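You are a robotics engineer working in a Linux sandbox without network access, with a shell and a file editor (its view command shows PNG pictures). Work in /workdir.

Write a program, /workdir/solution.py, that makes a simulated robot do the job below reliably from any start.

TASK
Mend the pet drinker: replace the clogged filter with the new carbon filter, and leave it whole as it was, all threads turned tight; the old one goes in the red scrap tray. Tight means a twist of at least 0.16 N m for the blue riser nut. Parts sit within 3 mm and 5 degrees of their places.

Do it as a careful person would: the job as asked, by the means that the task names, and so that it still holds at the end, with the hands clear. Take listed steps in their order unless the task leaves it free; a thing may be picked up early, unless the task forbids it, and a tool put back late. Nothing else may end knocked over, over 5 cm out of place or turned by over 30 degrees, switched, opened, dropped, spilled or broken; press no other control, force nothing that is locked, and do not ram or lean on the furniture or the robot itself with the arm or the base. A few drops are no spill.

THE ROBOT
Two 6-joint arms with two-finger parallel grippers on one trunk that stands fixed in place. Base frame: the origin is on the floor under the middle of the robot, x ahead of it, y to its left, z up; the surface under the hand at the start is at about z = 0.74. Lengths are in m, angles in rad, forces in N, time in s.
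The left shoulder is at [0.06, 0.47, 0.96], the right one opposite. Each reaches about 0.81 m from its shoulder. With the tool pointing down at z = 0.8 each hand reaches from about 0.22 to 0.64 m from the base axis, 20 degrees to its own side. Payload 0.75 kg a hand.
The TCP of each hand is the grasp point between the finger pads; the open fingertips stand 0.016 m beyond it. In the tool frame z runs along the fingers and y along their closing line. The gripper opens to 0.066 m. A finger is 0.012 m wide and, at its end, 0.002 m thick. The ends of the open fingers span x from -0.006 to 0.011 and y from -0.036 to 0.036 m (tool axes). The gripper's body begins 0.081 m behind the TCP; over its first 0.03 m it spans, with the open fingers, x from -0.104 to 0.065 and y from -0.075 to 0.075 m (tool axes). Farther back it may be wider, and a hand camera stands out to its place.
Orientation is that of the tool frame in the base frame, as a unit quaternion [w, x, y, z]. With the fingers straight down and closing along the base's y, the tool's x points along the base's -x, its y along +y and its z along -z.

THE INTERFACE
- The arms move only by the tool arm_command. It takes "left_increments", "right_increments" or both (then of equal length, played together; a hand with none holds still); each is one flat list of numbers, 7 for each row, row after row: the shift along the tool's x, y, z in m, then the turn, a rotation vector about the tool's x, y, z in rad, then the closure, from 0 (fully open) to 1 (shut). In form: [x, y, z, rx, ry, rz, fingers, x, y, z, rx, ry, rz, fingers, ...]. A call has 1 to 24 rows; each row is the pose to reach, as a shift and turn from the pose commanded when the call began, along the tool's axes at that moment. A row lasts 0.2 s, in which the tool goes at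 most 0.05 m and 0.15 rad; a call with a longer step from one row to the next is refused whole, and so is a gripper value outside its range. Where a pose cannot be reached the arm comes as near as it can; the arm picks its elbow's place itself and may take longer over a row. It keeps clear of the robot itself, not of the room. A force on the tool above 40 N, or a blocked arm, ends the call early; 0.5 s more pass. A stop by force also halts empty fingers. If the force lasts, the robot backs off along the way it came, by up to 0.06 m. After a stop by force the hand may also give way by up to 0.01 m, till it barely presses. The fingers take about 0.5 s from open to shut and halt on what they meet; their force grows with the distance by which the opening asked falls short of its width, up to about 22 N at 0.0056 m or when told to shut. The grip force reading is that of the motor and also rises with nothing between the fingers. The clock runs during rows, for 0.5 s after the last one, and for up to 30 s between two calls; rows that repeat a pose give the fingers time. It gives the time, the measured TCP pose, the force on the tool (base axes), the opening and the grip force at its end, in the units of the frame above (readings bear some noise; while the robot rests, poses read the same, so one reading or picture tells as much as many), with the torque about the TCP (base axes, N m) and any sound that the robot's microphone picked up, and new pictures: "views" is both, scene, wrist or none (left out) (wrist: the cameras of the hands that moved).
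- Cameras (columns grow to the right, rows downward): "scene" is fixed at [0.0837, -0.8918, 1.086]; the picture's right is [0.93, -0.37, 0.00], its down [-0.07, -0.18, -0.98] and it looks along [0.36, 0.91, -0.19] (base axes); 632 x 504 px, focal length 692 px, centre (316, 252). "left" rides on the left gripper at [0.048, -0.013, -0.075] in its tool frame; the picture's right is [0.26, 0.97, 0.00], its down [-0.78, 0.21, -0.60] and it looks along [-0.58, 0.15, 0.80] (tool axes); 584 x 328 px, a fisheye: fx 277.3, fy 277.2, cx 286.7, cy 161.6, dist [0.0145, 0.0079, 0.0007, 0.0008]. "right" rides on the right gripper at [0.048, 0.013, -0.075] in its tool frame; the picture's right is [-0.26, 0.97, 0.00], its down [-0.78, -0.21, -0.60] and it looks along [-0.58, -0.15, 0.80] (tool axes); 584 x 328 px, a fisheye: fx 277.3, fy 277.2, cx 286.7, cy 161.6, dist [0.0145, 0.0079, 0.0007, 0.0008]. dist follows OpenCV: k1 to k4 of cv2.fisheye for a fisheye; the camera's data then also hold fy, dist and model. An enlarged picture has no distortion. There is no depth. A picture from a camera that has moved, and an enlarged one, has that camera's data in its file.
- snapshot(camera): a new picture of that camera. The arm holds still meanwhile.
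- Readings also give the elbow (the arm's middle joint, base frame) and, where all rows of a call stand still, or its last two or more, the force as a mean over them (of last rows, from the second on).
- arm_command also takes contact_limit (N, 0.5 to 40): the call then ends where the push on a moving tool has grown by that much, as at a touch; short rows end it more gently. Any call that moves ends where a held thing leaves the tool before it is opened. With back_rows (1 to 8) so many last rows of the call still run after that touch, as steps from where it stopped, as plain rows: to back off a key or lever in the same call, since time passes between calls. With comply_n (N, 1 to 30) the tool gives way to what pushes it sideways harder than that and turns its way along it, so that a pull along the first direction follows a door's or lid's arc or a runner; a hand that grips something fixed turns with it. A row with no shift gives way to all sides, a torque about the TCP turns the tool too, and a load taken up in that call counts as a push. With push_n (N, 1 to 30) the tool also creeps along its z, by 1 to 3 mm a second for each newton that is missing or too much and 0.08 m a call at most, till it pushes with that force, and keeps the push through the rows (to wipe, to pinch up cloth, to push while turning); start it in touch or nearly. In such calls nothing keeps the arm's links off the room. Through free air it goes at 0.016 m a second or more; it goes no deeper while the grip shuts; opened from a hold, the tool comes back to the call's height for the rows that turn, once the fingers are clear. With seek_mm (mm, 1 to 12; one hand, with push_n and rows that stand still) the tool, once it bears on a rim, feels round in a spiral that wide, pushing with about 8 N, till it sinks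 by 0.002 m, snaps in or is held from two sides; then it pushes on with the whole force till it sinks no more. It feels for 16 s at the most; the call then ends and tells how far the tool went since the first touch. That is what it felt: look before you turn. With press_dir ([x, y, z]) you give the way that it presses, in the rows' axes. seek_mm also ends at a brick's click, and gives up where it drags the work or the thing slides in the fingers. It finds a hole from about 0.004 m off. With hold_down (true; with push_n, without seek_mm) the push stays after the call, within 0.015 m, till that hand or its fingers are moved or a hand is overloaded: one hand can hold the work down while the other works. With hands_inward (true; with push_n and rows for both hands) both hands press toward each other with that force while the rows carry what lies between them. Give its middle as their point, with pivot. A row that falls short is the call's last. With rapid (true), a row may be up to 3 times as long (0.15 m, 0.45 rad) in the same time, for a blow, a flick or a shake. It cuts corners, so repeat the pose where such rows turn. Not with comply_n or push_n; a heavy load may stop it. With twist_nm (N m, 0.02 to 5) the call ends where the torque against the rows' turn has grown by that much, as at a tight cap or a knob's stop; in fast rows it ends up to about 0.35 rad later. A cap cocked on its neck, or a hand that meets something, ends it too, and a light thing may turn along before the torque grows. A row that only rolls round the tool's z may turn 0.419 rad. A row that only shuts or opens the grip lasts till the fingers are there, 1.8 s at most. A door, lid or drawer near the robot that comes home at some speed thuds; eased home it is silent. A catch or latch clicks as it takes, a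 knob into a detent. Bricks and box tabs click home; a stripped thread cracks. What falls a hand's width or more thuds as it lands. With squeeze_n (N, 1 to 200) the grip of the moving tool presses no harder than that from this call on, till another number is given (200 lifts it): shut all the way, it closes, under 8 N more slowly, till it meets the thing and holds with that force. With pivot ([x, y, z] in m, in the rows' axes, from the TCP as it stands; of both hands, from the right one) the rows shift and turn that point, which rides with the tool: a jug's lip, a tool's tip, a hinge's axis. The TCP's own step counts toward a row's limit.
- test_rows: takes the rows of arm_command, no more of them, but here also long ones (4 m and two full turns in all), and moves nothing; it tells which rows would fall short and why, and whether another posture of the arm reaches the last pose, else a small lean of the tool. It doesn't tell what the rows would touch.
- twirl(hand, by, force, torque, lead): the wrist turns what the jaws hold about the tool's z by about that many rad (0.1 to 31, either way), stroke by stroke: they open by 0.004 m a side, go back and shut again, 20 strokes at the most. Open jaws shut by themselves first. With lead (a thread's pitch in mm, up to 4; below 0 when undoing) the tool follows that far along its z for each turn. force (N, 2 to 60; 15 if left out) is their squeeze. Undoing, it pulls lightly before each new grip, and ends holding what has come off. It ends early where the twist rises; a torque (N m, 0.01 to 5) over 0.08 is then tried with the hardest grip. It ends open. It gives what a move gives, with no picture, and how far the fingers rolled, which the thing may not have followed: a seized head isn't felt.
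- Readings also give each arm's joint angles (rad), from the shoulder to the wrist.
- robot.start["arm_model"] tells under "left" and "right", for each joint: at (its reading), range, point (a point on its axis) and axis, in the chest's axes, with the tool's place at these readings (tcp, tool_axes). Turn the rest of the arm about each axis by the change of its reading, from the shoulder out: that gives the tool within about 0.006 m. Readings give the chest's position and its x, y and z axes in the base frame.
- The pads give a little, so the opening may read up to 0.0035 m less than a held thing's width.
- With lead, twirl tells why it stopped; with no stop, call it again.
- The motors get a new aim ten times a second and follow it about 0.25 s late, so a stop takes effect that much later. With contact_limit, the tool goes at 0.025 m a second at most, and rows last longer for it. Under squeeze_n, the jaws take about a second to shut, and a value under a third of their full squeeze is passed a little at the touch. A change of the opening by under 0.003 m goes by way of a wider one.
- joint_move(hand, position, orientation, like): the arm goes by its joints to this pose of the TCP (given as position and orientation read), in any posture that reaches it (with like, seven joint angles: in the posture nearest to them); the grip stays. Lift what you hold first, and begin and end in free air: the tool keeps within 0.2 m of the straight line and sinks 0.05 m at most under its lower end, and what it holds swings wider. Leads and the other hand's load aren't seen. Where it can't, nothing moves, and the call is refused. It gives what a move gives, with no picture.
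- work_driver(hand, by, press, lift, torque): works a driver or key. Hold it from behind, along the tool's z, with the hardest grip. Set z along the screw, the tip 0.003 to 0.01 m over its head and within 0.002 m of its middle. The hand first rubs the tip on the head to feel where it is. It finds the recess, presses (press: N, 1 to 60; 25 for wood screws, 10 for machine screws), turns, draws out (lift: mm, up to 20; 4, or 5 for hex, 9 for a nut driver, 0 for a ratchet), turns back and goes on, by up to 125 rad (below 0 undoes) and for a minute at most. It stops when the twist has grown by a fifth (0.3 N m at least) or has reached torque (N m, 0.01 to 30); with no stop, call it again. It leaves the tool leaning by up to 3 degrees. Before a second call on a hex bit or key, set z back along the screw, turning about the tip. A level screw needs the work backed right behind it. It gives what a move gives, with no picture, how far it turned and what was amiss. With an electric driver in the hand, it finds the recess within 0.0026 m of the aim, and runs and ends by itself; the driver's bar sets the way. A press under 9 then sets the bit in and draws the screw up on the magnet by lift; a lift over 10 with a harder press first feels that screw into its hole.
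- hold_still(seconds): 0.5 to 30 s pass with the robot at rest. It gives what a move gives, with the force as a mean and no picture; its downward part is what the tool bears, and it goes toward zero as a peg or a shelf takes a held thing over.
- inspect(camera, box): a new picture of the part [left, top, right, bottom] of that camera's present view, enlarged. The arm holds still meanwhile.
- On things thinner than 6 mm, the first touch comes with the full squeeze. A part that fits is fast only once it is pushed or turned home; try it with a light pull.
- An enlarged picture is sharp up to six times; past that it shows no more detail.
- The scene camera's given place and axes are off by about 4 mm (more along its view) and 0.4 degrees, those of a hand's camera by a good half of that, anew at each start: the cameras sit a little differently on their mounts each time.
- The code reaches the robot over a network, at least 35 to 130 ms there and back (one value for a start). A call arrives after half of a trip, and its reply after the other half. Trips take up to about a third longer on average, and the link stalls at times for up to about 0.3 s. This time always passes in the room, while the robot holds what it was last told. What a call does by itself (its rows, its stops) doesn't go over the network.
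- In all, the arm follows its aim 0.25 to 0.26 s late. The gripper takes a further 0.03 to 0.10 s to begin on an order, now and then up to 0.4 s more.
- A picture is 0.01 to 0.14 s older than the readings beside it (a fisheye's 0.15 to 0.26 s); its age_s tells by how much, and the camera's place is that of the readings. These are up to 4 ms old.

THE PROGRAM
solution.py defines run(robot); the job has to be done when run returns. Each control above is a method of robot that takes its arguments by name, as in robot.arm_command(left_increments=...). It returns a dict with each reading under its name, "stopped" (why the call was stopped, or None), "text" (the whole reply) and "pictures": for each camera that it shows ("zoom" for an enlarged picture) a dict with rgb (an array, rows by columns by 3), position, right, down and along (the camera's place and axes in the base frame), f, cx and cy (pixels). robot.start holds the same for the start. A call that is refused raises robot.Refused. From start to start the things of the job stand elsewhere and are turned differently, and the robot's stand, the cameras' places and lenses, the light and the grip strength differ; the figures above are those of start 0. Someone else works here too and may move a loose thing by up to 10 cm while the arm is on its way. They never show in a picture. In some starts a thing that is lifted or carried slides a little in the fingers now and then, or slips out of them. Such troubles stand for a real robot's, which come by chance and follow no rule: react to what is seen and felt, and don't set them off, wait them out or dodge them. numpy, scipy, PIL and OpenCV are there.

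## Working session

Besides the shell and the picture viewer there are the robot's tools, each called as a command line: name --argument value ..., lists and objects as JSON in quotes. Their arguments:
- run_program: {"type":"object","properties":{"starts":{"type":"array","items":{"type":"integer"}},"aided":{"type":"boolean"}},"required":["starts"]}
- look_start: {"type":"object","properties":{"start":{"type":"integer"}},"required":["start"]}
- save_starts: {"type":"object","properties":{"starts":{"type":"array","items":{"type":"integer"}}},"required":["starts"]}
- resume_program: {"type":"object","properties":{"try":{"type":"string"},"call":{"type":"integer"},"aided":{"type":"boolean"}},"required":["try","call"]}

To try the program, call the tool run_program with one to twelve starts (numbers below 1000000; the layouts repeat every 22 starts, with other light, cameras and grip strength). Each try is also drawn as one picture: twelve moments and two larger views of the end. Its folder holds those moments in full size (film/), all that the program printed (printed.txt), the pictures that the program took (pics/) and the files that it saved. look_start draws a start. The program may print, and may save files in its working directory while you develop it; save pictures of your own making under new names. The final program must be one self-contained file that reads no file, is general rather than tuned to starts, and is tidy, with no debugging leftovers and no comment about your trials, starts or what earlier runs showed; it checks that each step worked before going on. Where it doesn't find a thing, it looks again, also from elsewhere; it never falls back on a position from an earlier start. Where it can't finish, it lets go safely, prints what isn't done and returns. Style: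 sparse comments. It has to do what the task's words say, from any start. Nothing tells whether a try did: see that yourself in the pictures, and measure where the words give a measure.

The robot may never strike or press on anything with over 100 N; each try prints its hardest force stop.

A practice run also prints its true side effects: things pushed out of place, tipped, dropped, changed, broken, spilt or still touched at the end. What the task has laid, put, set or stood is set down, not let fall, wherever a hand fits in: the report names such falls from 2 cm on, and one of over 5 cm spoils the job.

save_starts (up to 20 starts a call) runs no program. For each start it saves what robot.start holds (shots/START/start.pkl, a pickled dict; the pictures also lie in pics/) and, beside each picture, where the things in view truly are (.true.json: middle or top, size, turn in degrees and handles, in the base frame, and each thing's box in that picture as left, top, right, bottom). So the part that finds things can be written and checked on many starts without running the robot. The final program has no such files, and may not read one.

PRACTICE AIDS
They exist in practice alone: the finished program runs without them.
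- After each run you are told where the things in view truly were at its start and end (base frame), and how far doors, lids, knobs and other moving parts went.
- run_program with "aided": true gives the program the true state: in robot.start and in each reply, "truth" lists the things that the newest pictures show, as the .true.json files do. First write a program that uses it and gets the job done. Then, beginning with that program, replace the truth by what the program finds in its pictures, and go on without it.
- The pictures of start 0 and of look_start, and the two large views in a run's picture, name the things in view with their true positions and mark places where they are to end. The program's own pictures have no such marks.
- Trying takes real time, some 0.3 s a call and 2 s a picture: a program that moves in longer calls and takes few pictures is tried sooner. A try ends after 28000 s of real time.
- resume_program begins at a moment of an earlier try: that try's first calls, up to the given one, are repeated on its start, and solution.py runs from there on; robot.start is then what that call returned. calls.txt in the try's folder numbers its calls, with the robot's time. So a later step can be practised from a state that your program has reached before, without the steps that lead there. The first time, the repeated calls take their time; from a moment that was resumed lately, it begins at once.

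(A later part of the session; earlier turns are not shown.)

```bash
cd /workdir; cat build.sh; wc -l src/*; cat src/a_geom.py src/b_arm.py
```

```text
#!/bin/sh
cd /workdir; if [ "$1" = final ]; then cat src/a_geom.py src/b_arm.py src/c_see.py src/d_job.py > solution.py; else cat src/a_geom.py src/b_arm.py src/c_see.py src/d_job.py src/dbg.py $1 > solution.py; fi
python3 -c "import solution"
  125 src/a_geom.py
  243 src/b_arm.py
  200 src/c_see.py
  509 src/d_job.py
   60 src/dbg.py
 1137 total
"""Mends the pet drinker: takes it apart, swaps the filter and puts it together again."""
import cv2
import numpy as np
from scipy.ndimage import map_coordinates, maximum_filter1d
from scipy.optimize import least_squares
from scipy.spatial.transform import Rotation

MM = 1e-3
UP = np.array([0.0, 0.0, 1.0])
DOWN = np.diag([-1.0, 1.0, -1.0])
TIP = 16 * MM
FULL_OPENING = 66 * MM
CLOSE_UP, WIDE = [150, 0, 430, 240], [110, 0, 470, 230]


class Trouble(Exception):
    """The job cannot go on."""


class Setback(Trouble):
    """A step went wrong and may be tried again."""


def rot(vector):
    return Rotation.from_rotvec(vector).as_matrix()


def rotvec(matrix):
    return Rotation.from_matrix(matrix).as_rotvec()


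def orthonormal(matrix):
    u, _, v = np.linalg.svd(matrix)
    return u @ v


def wrap(angle, period=2 * np.pi):
    return (angle + period / 2) % period - period / 2


def flat(a, b):
    return float(np.hypot(a[0] - b[0], a[1] - b[1]))


def at(place, z):
    return np.array([place[0], place[1], z])


def circle(radius, z, count=48, phase=0.0):
    a = phase + np.arange(count) * 2 * np.pi / count
    return np.c_[radius * np.cos(a), radius * np.sin(a), np.full(count, z)]


def camera_axes(picture):
    return orthonormal(np.array([picture['right'], picture['down'], picture['along']]).T)


class View:
    """A picture together with the pose of its camera."""

    def __init__(self, picture, R=None, t=None):
        self.rgb = np.asarray(picture['rgb'])
        self.R = camera_axes(picture) if R is None else R
        self.t = np.array(picture['position']) if t is None else t
        self.f = np.array([picture['f'], picture.get('fy', picture['f'])])
        self.c = np.array([picture['cx'], picture['cy']])
        self.dist = picture.get('dist')
        self.smooth = cv2.GaussianBlur(self.rgb.astype(np.float32), (0, 0), 0.7)
        self.grey = cv2.cvtColor(self.rgb, cv2.COLOR_RGB2GRAY).astype(np.float32)
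        self.clear = np.pad(np.ones(np.array(self.grey.shape) - 8, np.uint8), 4)

    def _stretch(self, theta):
        return 1 + sum(k * theta ** (2 * i + 2) for i, k in enumerate(self.dist))

    def project(self, points):
        X = (np.asarray(points) - self.t) @ self.R
        if self.dist is None:
            return X[..., :2] / np.maximum(X[..., 2:], 1e-4) * self.f + self.c
        r = np.linalg.norm(X[..., :2], axis=-1, keepdims=True) + 1e-12
        theta = np.arctan2(r, X[..., 2:])
        return X[..., :2] / r * theta * self._stretch(theta) * self.f + self.c

    def on_level(self, uv, z):
        xy = (np.asarray(uv, float) - self.c) / self.f
        if self.dist is not None:
            d = theta = np.linalg.norm(xy, axis=-1, keepdims=True) + 1e-12
            for _ in range(8):
                theta = d / self._stretch(theta)
            xy = xy / d * np.tan(np.minimum(theta, 1.5))
        ray = np.concatenate([xy, np.ones_like(xy[..., :1])], -1) @ self.R.T
        return self.t + ray * (z - self.t[2]) / np.minimum(ray[..., 2:], -1e-3)

    def hide(self, corners):
        hull = cv2.convexHull(np.clip(self.project(corners), -9000, 9000).astype(np.int32))
        cv2.fillConvexPoly(self.clear, hull, 0)
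        cv2.polylines(self.clear, [hull], True, 0, 13)

    def shows(self, uv):
        return sample(self.clear, uv) > 0

    def scale(self, point):
        """Pixels to the metre at that point."""
        return self.f[0] / np.linalg.norm(point - self.t)


def sample(image, uv):
    return map_coordinates(image, [uv[..., 1], uv[..., 0]], order=1, mode='nearest')


def find_edges(image, uv, normals, reach):
    """The offset and the strength of the steepest fall (in colour: change) of the image along each normal."""
    steps = np.arange(-reach - 1.5, reach + 1.51, 0.5)
    lines = uv[:, None] + steps[None, :, None] * normals[:, None]
    profile = np.array([sample(channel, lines) for channel in cv2.split(image)])
    fall = profile[..., :-4] - profile[..., 4:]
    fall = fall[0] if len(fall) == 1 else np.linalg.norm(fall, axis=0)
    steps = steps[2:-2]
    k = np.argmax((fall * (1 - 0.4 * (steps / reach) ** 2))[:, 1:-1], axis=1) + 1
    a, b, c = (fall[np.arange(len(k)), k + i] for i in (-1, 0, 1))
    return steps[k] + 0.5 * np.clip(0.5 * (c - a) / np.maximum(2 * b - a - c, 1e-6), -1, 1), b


def unit_normals(tangents):
    n = np.c_[tangents[:, 1], -tangents[:, 0]]
    return n / (np.linalg.norm(n, axis=1, keepdims=True) + 1e-9)


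JOINTS = [0, 1, 3, 4, 5, 6]
PLAY = np.array([5, 12, 7, 2, 3, 4]) * 1e-3
# Outline of the fingertips in the left hand's camera, from each finger's inner face, in mm.
FINGER_EDGES = {
    -1: [((10.25, -7.3, 3.6), (10.25, -3.3, 7.3)), ((7.0, 0, 16), (-0.2, 0, 16)), ((-1.9, 0, 14), (-3.45, 0, -3))],
    1: [((10.25, 2.6, 7.6), (10.25, 7.3, 4.15)), ((-0.2, 0, 16), (7.0, 0, 16)), ((-5.15, 0, -1.5), (-2.05, 0, 14))],
}
FINGER_HULL = np.array([(9, 0, 16), (-2, 0, 16), (10.5, 0, 10), (10.5, 36, -23), (-7, 0, -40), (-7, 30, -50)]) * MM


def hand_points(opening):
    """Points on the underside of the hand, in the tool frame."""
    body = [(x, y, -81) for x in np.linspace(-104, 65, 9) for y in np.linspace(-75, 75, 8)]
    camera = [(x, y, -68) for x in (40, 65) for y in (-25, 0, 25)]
    fingers = [(x, side * (opening / MM / 2 + 3 + min(42, 0.68 * up)), 16 - up)
               for x in (-6, 11) for side in (-1, 1) for up in range(0, 90, 10)]
    return np.array(body + camera + fingers + [(0, 0, 16)]) * MM


def posture(yaw=0.0, lean=0.0):
    """The tool pointing down, turned by yaw, with its fingers leaning forward."""
    return rot([0, 0, yaw]) @ rot([0, -lean, 0]) @ DOWN


class Arm:
    """One arm, moved in corrected coordinates and with the joints' friction allowed for."""

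    def __init__(self, robot, side):
        self.robot, self.side = robot, side
        start = robot.start
        model = start['arm_model'][side]
        chest = np.array(start['chest position'])
        self.zero = np.array(model['at'])[JOINTS]
        self.limits = np.array(model['range'])[JOINTS]
        self.points = np.array(model['point'])[JOINTS] + chest
        self.axes = np.array(model['axis'])[JOINTS]
        self.axes /= np.linalg.norm(self.axes, axis=1, keepdims=True)
        self.home = np.array(model['tcp']) + chest, orthonormal(np.array(model['tool_axes']).T)
        self.shoulder = self.points[1]
        self.turn_error, self.shift_error = np.eye(3), np.zeros(3)
        self.closure, self.held, self.foot, self.mounted = 0.0, None, None, False
        self.read(start)
        self.aim = self.q.copy()
        picture = start['pictures'][side]
        self.camera_R = self.read_R.T @ camera_axes(picture)
        self.camera_t = self.read_R.T @ (picture['position'] - self.read_p)
        self.lens = View(picture, self.camera_R, self.camera_t)

    def read(self, reply):
        self.stopped, self.text = reply['stopped'], reply['text']
        self.q = np.array(reply[self.side + '_joint angles'])[JOINTS]
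        self.read_p = np.array(reply[self.side + '_position'])
        self.read_R = Rotation.from_quat(np.roll(reply[self.side + '_orientation'], -1)).as_matrix()
        self.opening = reply[self.side + '_opening']
        self.push, self.twist = reply[self.side + '_ft_force'][2], reply[self.side + '_ft_torque'][2]

    @property
    def p(self):
        return self.read_p + self.shift_error

    @property
    def R(self):
        return self.turn_error @ self.read_R

    @property
    def yaw(self):
        return float(np.arctan2(-self.R[0, 1], self.R[1, 1]))

    def forward(self, q):
        R, t, axes, points = np.eye(3), np.zeros(3), [], []
        for axis, point, turn in zip(self.axes, self.points, rot(self.axes * (q - self.zero)[:, None])):
            axes.append(R @ axis)
            points.append(R @ point + t)
            t, R = t + R @ (point - turn @ point), R @ turn
        p = R @ self.home[0] + t
        return p, R @ self.home[1], np.r_[np.cross(axes, p - np.array(points)).T, np.array(axes).T]

    def joints_for(self, p, R, q):
        p, R = p - self.shift_error, self.turn_error.T @ R
        low, high = self.limits[:, 0] + 0.03, self.limits[:, 1] - 0.03
        low[2] = 0.25
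        weight = np.array([1, 1, 1, 0.1, 0.1, 0.1])
        for _ in range(25):
            p1, R1, J = self.forward(q)
            error, J = np.r_[p - p1, rotvec(R @ R1.T)] * weight, J * weight[:, None]
            if np.abs(error).max() < 2e-5:
                break
            damped = J.T @ J + 2e-5 * np.eye(6)
            step = np.linalg.solve(damped, J.T @ error)
            stuck = ((q <= low) & (step < 0)) | ((q >= high) & (step > 0))
            step = np.linalg.solve(damped + np.diag(1e3 * stuck), J.T @ error)
            q = np.clip(q + step * min(1, 0.3 / np.abs(step).max()), low, high)
        return q

    def reaches(self, p, R):
        q = self.joints_for(p, R, self.zero)
        p1, R1, _ = self.forward(q)
        return q[2] > 0.5 and np.linalg.norm(p1 + self.shift_error - p) < MM and np.linalg.norm(rotvec(self.turn_error @ R1 @ R.T)) < 0.01

    def command(self, rows, **options):
        self.read(self.robot.arm_command(**{self.side + '_increments': [float(x) for x in np.ravel(rows)]}, **options))
        if self.stopped:
            self.aim = self.q.copy()
        if self.held and (self.opening < self.held.hub - 6 * MM or 'left the tool' in (self.stopped or '')):
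            part, self.held = self.held, None
            raise Setback(f'the {part.name} slipped out of the fingers')

    def send(self, aims, closure=None, **options):
        """Plays joint aims as rows of arm_command."""
        self.closure = self.closure if closure is None else closure
        for first in range(0, len(aims), 24):
            p0, R0, _ = self.forward(self.aim)
            poses = [self.forward(q) for q in aims[first:first + 24]]
            self.aim = aims[first:first + 24][-1].copy()
            self.command([[*(R0.T @ (p - p0)), *rotvec(R0.T @ R), self.closure] for p, R, _ in poses], **options)
            if self.stopped:
                return

    def follow(self, path, closure=None, touching=False, **options):
        """Runs along joint positions; each joint's aim leads it by its friction."""
        before, last, aim = self.q.copy(), self.q, self.aim.copy()
        way, aims = np.zeros(6), []
        for q in path:
            going = np.abs(q - last) > 7e-4
            way = np.where(going, np.sign(q - last), way)
            last = np.where(going, q, last)
            goal = np.where(way == 0, aim, last + way * PLAY)
            (p0, R0, _), (p1, R1, _) = self.forward(aim), self.forward(goal)
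            count = int(max(np.linalg.norm(p1 - p0) / 0.045, np.linalg.norm(rotvec(R1 @ R0.T)) / 0.14)) + 1
            aims += [aim + (goal - aim) * (k + 1) / count for k in range(count)]
            aim = goal
        self.send(aims + [aim], closure, **options)
        if touching:
            return
        if self.stopped:
            raise Setback(f'the {self.side} hand met something')
        moved = (self.q - before) * way > 2.5e-3
        likely = np.where(moved, self.q + way * PLAY, np.clip(self.aim, self.q - PLAY, self.q + PLAY))
        self.aim += (likely - self.aim) * (0.9 if np.abs(last - before).max() > 0.1 else 0.6)

    def move(self, *poses, step=0.03, **options):
        """Goes along straight lines through the poses."""
        q, path = self.q, []
        p0, R0, _ = self.forward(q)
        offset = p0 - self.read_p
        p0, R0 = self.p, self.turn_error @ R0
        for p1, R1 in poses:
            turn = rotvec(R1 @ R0.T)
            count = int(max(np.linalg.norm(p1 - p0) / step, np.linalg.norm(turn) / 0.12)) + 1
            for k in np.arange(1, count + 1) / count:
                q = self.joints_for(p0 + (p1 - p0) * k + offset, rot(turn * k) @ R0, q)
                path.append(q)
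            p0, R0 = p1, R1
        self.follow(path, **options)

    def settle(self, p, R, across=0.8 * MM, height=1.5 * MM):
        """Small corrections, for which the hand may lean a little."""
        weight = 1 / np.array([0.3 * MM, 0.3 * MM, 0.5 * height, 0.015, 0.015, 0.01])
        firmness = np.diag(1 / np.array([3e-3, 3e-3, 3e-3, 0.01, 0.015, 0.05]) ** 2)
        for _ in range(6):
            error = np.r_[p - self.p, rotvec(R @ self.R.T)]
            if np.hypot(*error[:2]) < across and abs(error[2]) < height and np.abs(error[3:]).max() < 0.025:
                return
            if np.linalg.norm(error[:3]) > 4 * MM or np.abs(error[3:]).max() > 0.04:
                self.move((p, R))
                continue
            error[2] *= abs(error[2]) > height
            J = self.forward(self.q)[2] * weight[:, None]
            self.follow([self.q + np.linalg.solve(J.T @ J + firmness, J.T @ (error * weight))])

    def roll(self, angle, rise=0.0, step=0.3, **options):
        """Turns the wrist alone, anticlockwise as seen from above."""
        count = int(abs(angle) / step) + 1
        p, R, _ = self.forward(self.aim)
        self.aim = self.joints_for(p + self.shift_error - R[:, 2] * rise, self.turn_error @ R, self.aim)
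        self.aim[5] += angle
        self.command([[0, 0, -rise * k, 0, 0, -angle * k, self.closure] for k in np.r_[np.arange(1, count + 1) / count, 1]], **options)

    def open(self, opening):
        self.held = None
        self.send([self.aim], float(np.clip(1 - opening / FULL_OPENING, 0, 1)))

    def grasp(self, part):
        self.open(0)
        if abs(self.opening - part.hub) > 3 * MM:
            raise Setback(f'the fingers did not close on the {part.name}')
        self.held = part

    def view_of(self, picture):
        view = View(picture, self.R @ self.camera_R, self.p + self.R @ self.camera_t)
        for sign in (-1, 1):
            view.hide(self.p + (FINGER_HULL + [0, self.opening / 2, 0]) * [1, sign, 1] @ self.R.T)
        return view

    def picture(self, box):
        return self.robot.inspect(camera=self.side, box=[int(x) for x in box])['pictures']['zoom']

    def look(self, toward=None):
        box = np.array(WIDE)
        if toward is not None:
            column = self.lens.project(self.R.T @ (toward - self.p))[0]
            box[[0, 2]] += int(np.clip(column - box[[0, 2]].mean(), -box[0], self.lens.grey.shape[1] - box[2]))
        return self.view_of(self.picture(box))

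    def level(self, found, z):
        """Corrects the readings by a part that is known to lie level at the height z."""
        fix = rot(np.cross(found.axis, UP))
        p = self.p + fix @ (found.p - self.p)
        self.turn_error = fix @ self.turn_error
        self.shift_error[2] += z - p[2]
        return at(p, z)

    def find_mount(self):
        """Finds the camera's place on the hand from the open fingertips in its picture."""
        if self.mounted:
            return
        mirror = np.array([1, 1 if self.side == 'left' else -1, 1])
        view = View(self.picture(CLOSE_UP), self.camera_R, self.camera_t)
        points, ahead = [], []
        for sign, edges in FINGER_EDGES.items():
            for a, b in np.array(edges) * MM + [0, sign * self.opening / 2, 0]:
                points += [(a + (b - a) * k) * mirror for k in np.linspace(0, 1, 10)]
                ahead += [(b - a) * mirror * 0.01] * 10
        points = np.array(points)
        normals = unit_normals(view.project(points + ahead) - view.project(points)) * mirror[1]
        dark = -np.log(cv2.GaussianBlur(view.grey, (0, 0), 0.8) + 60)
        shifts = np.mgrid[-7:7.1:0.5, -7:7.1:0.5, -4:4.1:1].reshape(3, -1).T * MM
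        uv = view.project(points - shifts[:, None])
        shift = shifts[np.argmax((sample(dark, uv - 3 * normals) - sample(dark, uv + 3 * normals)).sum(1))]
        for reach in (5, 3):
            uv = view.project(points - shift)
            offsets, strength = find_edges(-view.grey, uv, normals, reach)
            good = strength > 12
            if good.mean() < 0.7:
                return
            found = uv + offsets[:, None] * normals
            fit = least_squares(lambda s: ((view.project(points - s * MM) - found) * normals).sum(1)[good],
                                shift / MM, loss='soft_l1', f_scale=0.5)
            shift = fit.x * MM
        if np.median(np.abs(fit.fun)) < 0.8:
            self.camera_t, self.mounted = self.camera_t + shift, True
```

```bash
cd /workdir; cat src/c_see.py
```

```text
BOARD, RISER_TOP = 0.749, 0.895


def tint(*weights):
    return lambda rgb: rgb @ np.array(weights, np.float32) / (rgb.sum(-1) + 40)


ORANGE, GREEN, BLUE, RED = tint(1, 0, -1), tint(-0.5, 1, -0.5), tint(-1, 0, 1), tint(1, -1, 0)


def whiteness(rgb):
    return 0.5 * np.log(rgb.min(-1) + 60)


class Part:
    """A thing's shape. Lengths are given in mm and heights count from its foot.

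    profile: radius and height of the circles that make its outline; wave: depth of its lobes
    marks: radius, height and number of each ring of dark marks; fold: how often its look repeats in a turn
    hub: width where it is gripped; tips: height of the fingertips then; mouth: height of its bore's lower end
    """

    def __init__(self, name, radius, height, seat=BOARD, hub=0, tips=0, mouth=0, fold=0,
                 colour=None, edge=None, profile=(), wave=0, pattern=0, upright=5, marks=(), mark_size=0):
        self.name, self.seat, self.fold, self.upright = name, seat, fold, upright
        self.colour, self.edge = colour, edge or colour
        self.radius, self.height, self.hub, self.tips, self.mouth, self.pattern, self.mark_size = (
            np.array([radius, height, hub, tips, mouth, pattern, mark_size]) * MM)
        self.marks = [(r * MM, z * MM, count) for r, z, count in marks]
        a = np.arange(96) * np.pi / 48
        swell = 1 + wave / radius * np.cos(fold * a)
        self.rings = np.array([circle(r * MM, z * MM, 96) * np.c_[swell, swell, np.ones(96)] for r, z in profile])


CAP = Part('cap', 11, 17, 0.888, hub=21, tips=3, upright=200, colour=ORANGE, profile=[(11, 0), (11, 12.5), (9.8, 14.3), (5, 16.3)])
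LEAF = Part('leaf', 31, 14, 0.873, hub=23, tips=9.5, fold=8, colour=GREEN, profile=[(29, 0), (29, 3)], wave=2.3, pattern=29)
NUT = Part('nut', 17, 13, 0.860, hub=32, tips=3, upright=200, colour=BLUE, profile=[(16.6, 0), (16.6, 12.5)])
DISH = Part('dish', 87, 17, 0.843, hub=27, tips=8, fold=24, marks=[(66.6, 3, 24)], mark_size=8)
SIEVE = Part('sieve', 62, 22, 0.821, hub=25, tips=14, mouth=8, fold=6, mark_size=5,
             marks=[(22, 9, 12), (30, 8.3, 18), (38, 7.5, 24), (46, 6.5, 30)])
OLD = Part('clogged filter', 55, 22, 0.807, hub=25, tips=13.5, fold=6, colour=ORANGE, edge=whiteness,
           profile=[(55, 0), (55, 10)], pattern=49)
NEW = Part('new filter', 55, 22, 0.807, hub=25, tips=13.5, fold=6, colour=whiteness, profile=[(55, 0), (55, 10)], pattern=35)
TANK = Part('tank', 85, 85, upright=500, colour=BLUE, profile=[(83, 3), (85, 85)])
TRAY = Part('tray', 90, 30, fold=4, upright=300, colour=RED, profile=[(78, 0), (80.5, 30)], wave=9, pattern=82)


class Sighting:
    """Where a part's foot is, and how the part is turned."""

    def __init__(self, x, support):
        self.p, self.yaw, self.support = np.array(x[:3]), x[5], support
        self.axis = rot([x[3], x[4], 0])[:, 2]
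        self.tilt = float(np.degrees(np.arccos(min(1.0, self.axis[2]))))


def placed(points, x):
    return points @ (rot([x[3], x[4], 0]) @ rot([0, 0, x[5]])).T + x[:3]


def refine(misses, x, pull):
    """Least squares in which large misses count for little."""
    for _ in range(3):
        weight = 1 / np.hypot(1, misses(x) / max(0.7, 1.5 * np.median(np.abs(misses(x)))))
        x = least_squares(lambda y: np.r_[misses(y) * weight, pull(y)], x, x_scale=[1, 1, 1, 20, 20, 20], max_nfev=3).x
    return x


def dark_spots(view, size):
    """Middles of the dark marks narrower than size pixels on a lighter ground."""
    k = int(size) // 2 * 2 + 3
    grey = cv2.GaussianBlur(view.grey, (0, 0), 0.6)
    ground = cv2.morphologyEx(grey, cv2.MORPH_CLOSE, np.ones((k, k), np.uint8))
    depth = 1 - grey / (ground + 1)
    deepest = cv2.dilate(depth, np.ones((5, 5), np.uint8))
    count, labels, stats, _ = cv2.connectedComponentsWithStats(((depth > np.maximum(0.2, deepest / 2)) & (ground > 45)).astype(np.uint8))
    spots = []
    for i in range(1, count):
        x, y, w, h, area = stats[i]
        box = np.s_[max(y - 1, 0):y + h + 1, max(x - 1, 0):x + w + 1]
        if area < 3 + (size / 9) ** 2 or max(w, h) > 2 * k or not view.clear[box].all():
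            continue
        weight = cv2.dilate((labels[box] == i).astype(np.uint8), np.ones((3, 3))) * np.clip(depth[box] - 0.1, 0, 1)
        rows, columns = np.indices(weight.shape)
        spots.append(np.array([(columns * weight).sum(), (rows * weight).sum()]) / weight.sum() + [x - 1, y - 1])
    return np.array(spots).reshape(-1, 2)


def fit_marks(view, part, spots, x):
    model = np.concatenate([circle(*ring) for ring in part.marks])
    for tolerance in np.array([0.75, 0.5, 0.25, 0.12, 0.09]) * part.mark_size:
        uv = view.project(placed(model, x))
        gaps = np.linalg.norm(uv[:, None] - spots[None], axis=2)
        good = gaps.min(1) < tolerance * view.scale(x[:3]) + 0.3
        if good.sum() < 7 * len(part.marks):
            return None
        seen = spots[gaps.argmin(1)[good]]
        x = refine(lambda y: (view.project(placed(model[good], y)) - seen).ravel(), x, lambda y: y[3:5] * 2)
    around = placed(model[:, None] + circle(0.8 * part.mark_size, 0, 8), x)
    return Sighting(x, good.sum() / (view.shows(view.project(around)).all(1) | good).sum())


def see_marks(view, part, near, spread):
    """Sightings of a part by its rings of marks."""
    radius, height, _ = part.marks[-1]
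    spots = dark_spots(view, part.mark_size * view.f[0] / max(view.t[2] - near[2], 0.07))
    spots = spots[np.linalg.norm(view.on_level(spots, near[2] + height)[:, :2] - near[:2], axis=1) < spread + part.radius]
    P = view.on_level(spots, near[2] + height)[:, :2]
    i, j = np.triu_indices(len(P), 1)
    length = np.linalg.norm(P[j] - P[i], axis=1)
    i, j, length = (a[(length > 0.6 * radius) & (length < 1.7 * radius)] for a in (i, j, length))
    middle, across = (P[i] + P[j]) / 2, unit_normals(P[j] - P[i]) * np.sqrt(radius ** 2 - length ** 2 / 4)[:, None]
    centres = np.r_[middle + across, middle - across]
    centres = centres[np.linalg.norm(centres - near[:2], axis=1) < spread]
    centres = centres[::len(centres) // 3000 + 1]
    yaws = np.arange(24) * 2 * np.pi / part.fold / 24
    score = np.zeros((len(centres), len(yaws)))
    for radius, height, count in part.marks:
        d = view.on_level(spots, near[2] + height)[None, :, :2] - centres[:, None]
        off = (np.linalg.norm(d, axis=2) - radius) / (0.6 * part.mark_size)
        beat = np.exp(1j * count * np.arctan2(d[..., 1], d[..., 0]) - off ** 2).sum(1)
        score += (beat[:, None] * np.exp(-1j * count * yaws)).real
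    for _ in range(6 if len(centres) else 0):
        k, turn = np.unravel_index(np.argmax(score), score.shape)
        yield fit_marks(view, part, spots, np.r_[centres[k], near[2], 0, 0, yaws[turn]])
        score[np.linalg.norm(centres - centres[k], axis=1) < 0.5 * part.mark_size] = -1


def likely_places(view, part, shade, near, spread):
    """Places where a round patch of the part's size and colour stands out, best first."""
    cell = part.radius / 8
    steps = np.arange(-int(spread / cell) - 12, int(spread / cell) + 13) * cell
    grid = np.dstack([*np.meshgrid(steps, steps), np.full((len(steps),) * 2, part.rings[:2, 0, 2].max())]) + near
    uv = view.project(grid)
    seen = view.shows(uv).astype(np.float32)
    plan = (sample(shade, uv) - np.median(shade)) * seen
    r = np.hypot(*np.mgrid[-12:13, -12:13])
    inner, outer = (cv2.filter2D(plan, -1, ring / ring.sum()) / (cv2.filter2D(seen, -1, ring / ring.sum()) + 0.2)
                    for ring in ((r > 4) & (r < 7.9), (r > 8.5) & (r < 11)))
    score = np.where(np.linalg.norm(grid[..., :2] - near[:2], axis=2) < spread, inner - outer, -1)
    peaks = (score == cv2.dilate(score, np.ones((5, 5)))) & (score > 0.03)
    return [at(p, near[2]) for p in grid[peaks][np.argsort(-score[peaks])[:4]]]


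def pattern_yaw(view, part, shade, x):
    uv = view.project(placed(circle(part.pattern, part.rings[-1, 0, 2], 240), np.r_[x[:5], 0]))
    seen = view.shows(uv)
    values = sample(shade, uv) * seen
    beat = (values - values.sum() / max(seen.sum(), 1)) * seen * np.exp(1j * part.fold * np.arange(240) * np.pi / 120)
    return np.angle(beat.sum()) / part.fold


def fit_outline(view, part, shade, place):
    x = np.r_[place, 0, 0, 0]
    for step, reach in enumerate(np.array([3, 2, 1, 0.5, 0.4]) * (1.1 * MM + part.radius / 22)):
        if part.fold and step < 4:
            x[5] = pattern_yaw(view, part, shade, x)
        rings = view.project(placed(part.rings, x))
        normals = unit_normals(np.roll(rings[0], 1, 0) - np.roll(rings[0], -1, 0))
        points = part.rings[np.argmax((rings * normals).sum(-1), 0), np.arange(96)]
        uv = view.project(placed(points, x))
        offsets, strength = find_edges(shade, uv, normals, max(reach * view.scale(x[:3]), 2.5))
        found = uv + offsets[:, None] * normals
        found += find_edges(view.smooth, found, normals, 2)[0][:, None] * normals
        seen = view.shows(uv)
        good = seen & view.shows(found) & (strength > max(0.025, 0.3 * np.percentile(strength * seen, 80)))
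        if good.sum() < 20:
            return None

        def misses(y):
            return ((view.project(placed(points, y)) - found) * normals).sum(1)[good]

        firm = np.array([150, *part.upright * np.ones(2)]) * (8 if step < 2 else 1)
        x = refine(misses, x, lambda y, yaw=x[5]: np.r_[(y[2:5] - [place[2], 0, 0]) * firm, y[5] - yaw])
    close = np.abs(misses(x)) < 0.7 + (0.7 * MM + part.radius / 200) * view.scale(x[:3])
    return Sighting(x, close.sum() / seen.sum())


def see_outline(view, part, near, spread):
    """Sightings of a part by its outline."""
    rgb = view.smooth
    edge = part.edge(rgb)
    for place in [near] + likely_places(view, part, part.colour(rgb), near, spread):
        found = fit_outline(view, part, edge, place)
        if found and part.edge is whiteness:
            uv = view.project(found.p + circle(48 * MM, 9 * MM))
            if (np.median(sample(ORANGE(rgb), uv)[view.shows(uv)]) > 0.16) != (part is OLD):
                continue
        yield found


def see(view, part, near, spread=0.015, rise=0.012):
    """The part within spread of near and within rise of that height, or None."""
    near = np.array(near, float)
    for found in (see_marks if part.marks else see_outline)(view, part, near, spread):
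        if found and found.support > 0.62 and flat(found.p, near) < spread + 0.005 and abs(found.p[2] - near[2]) < rise:
            return found
    return None
```

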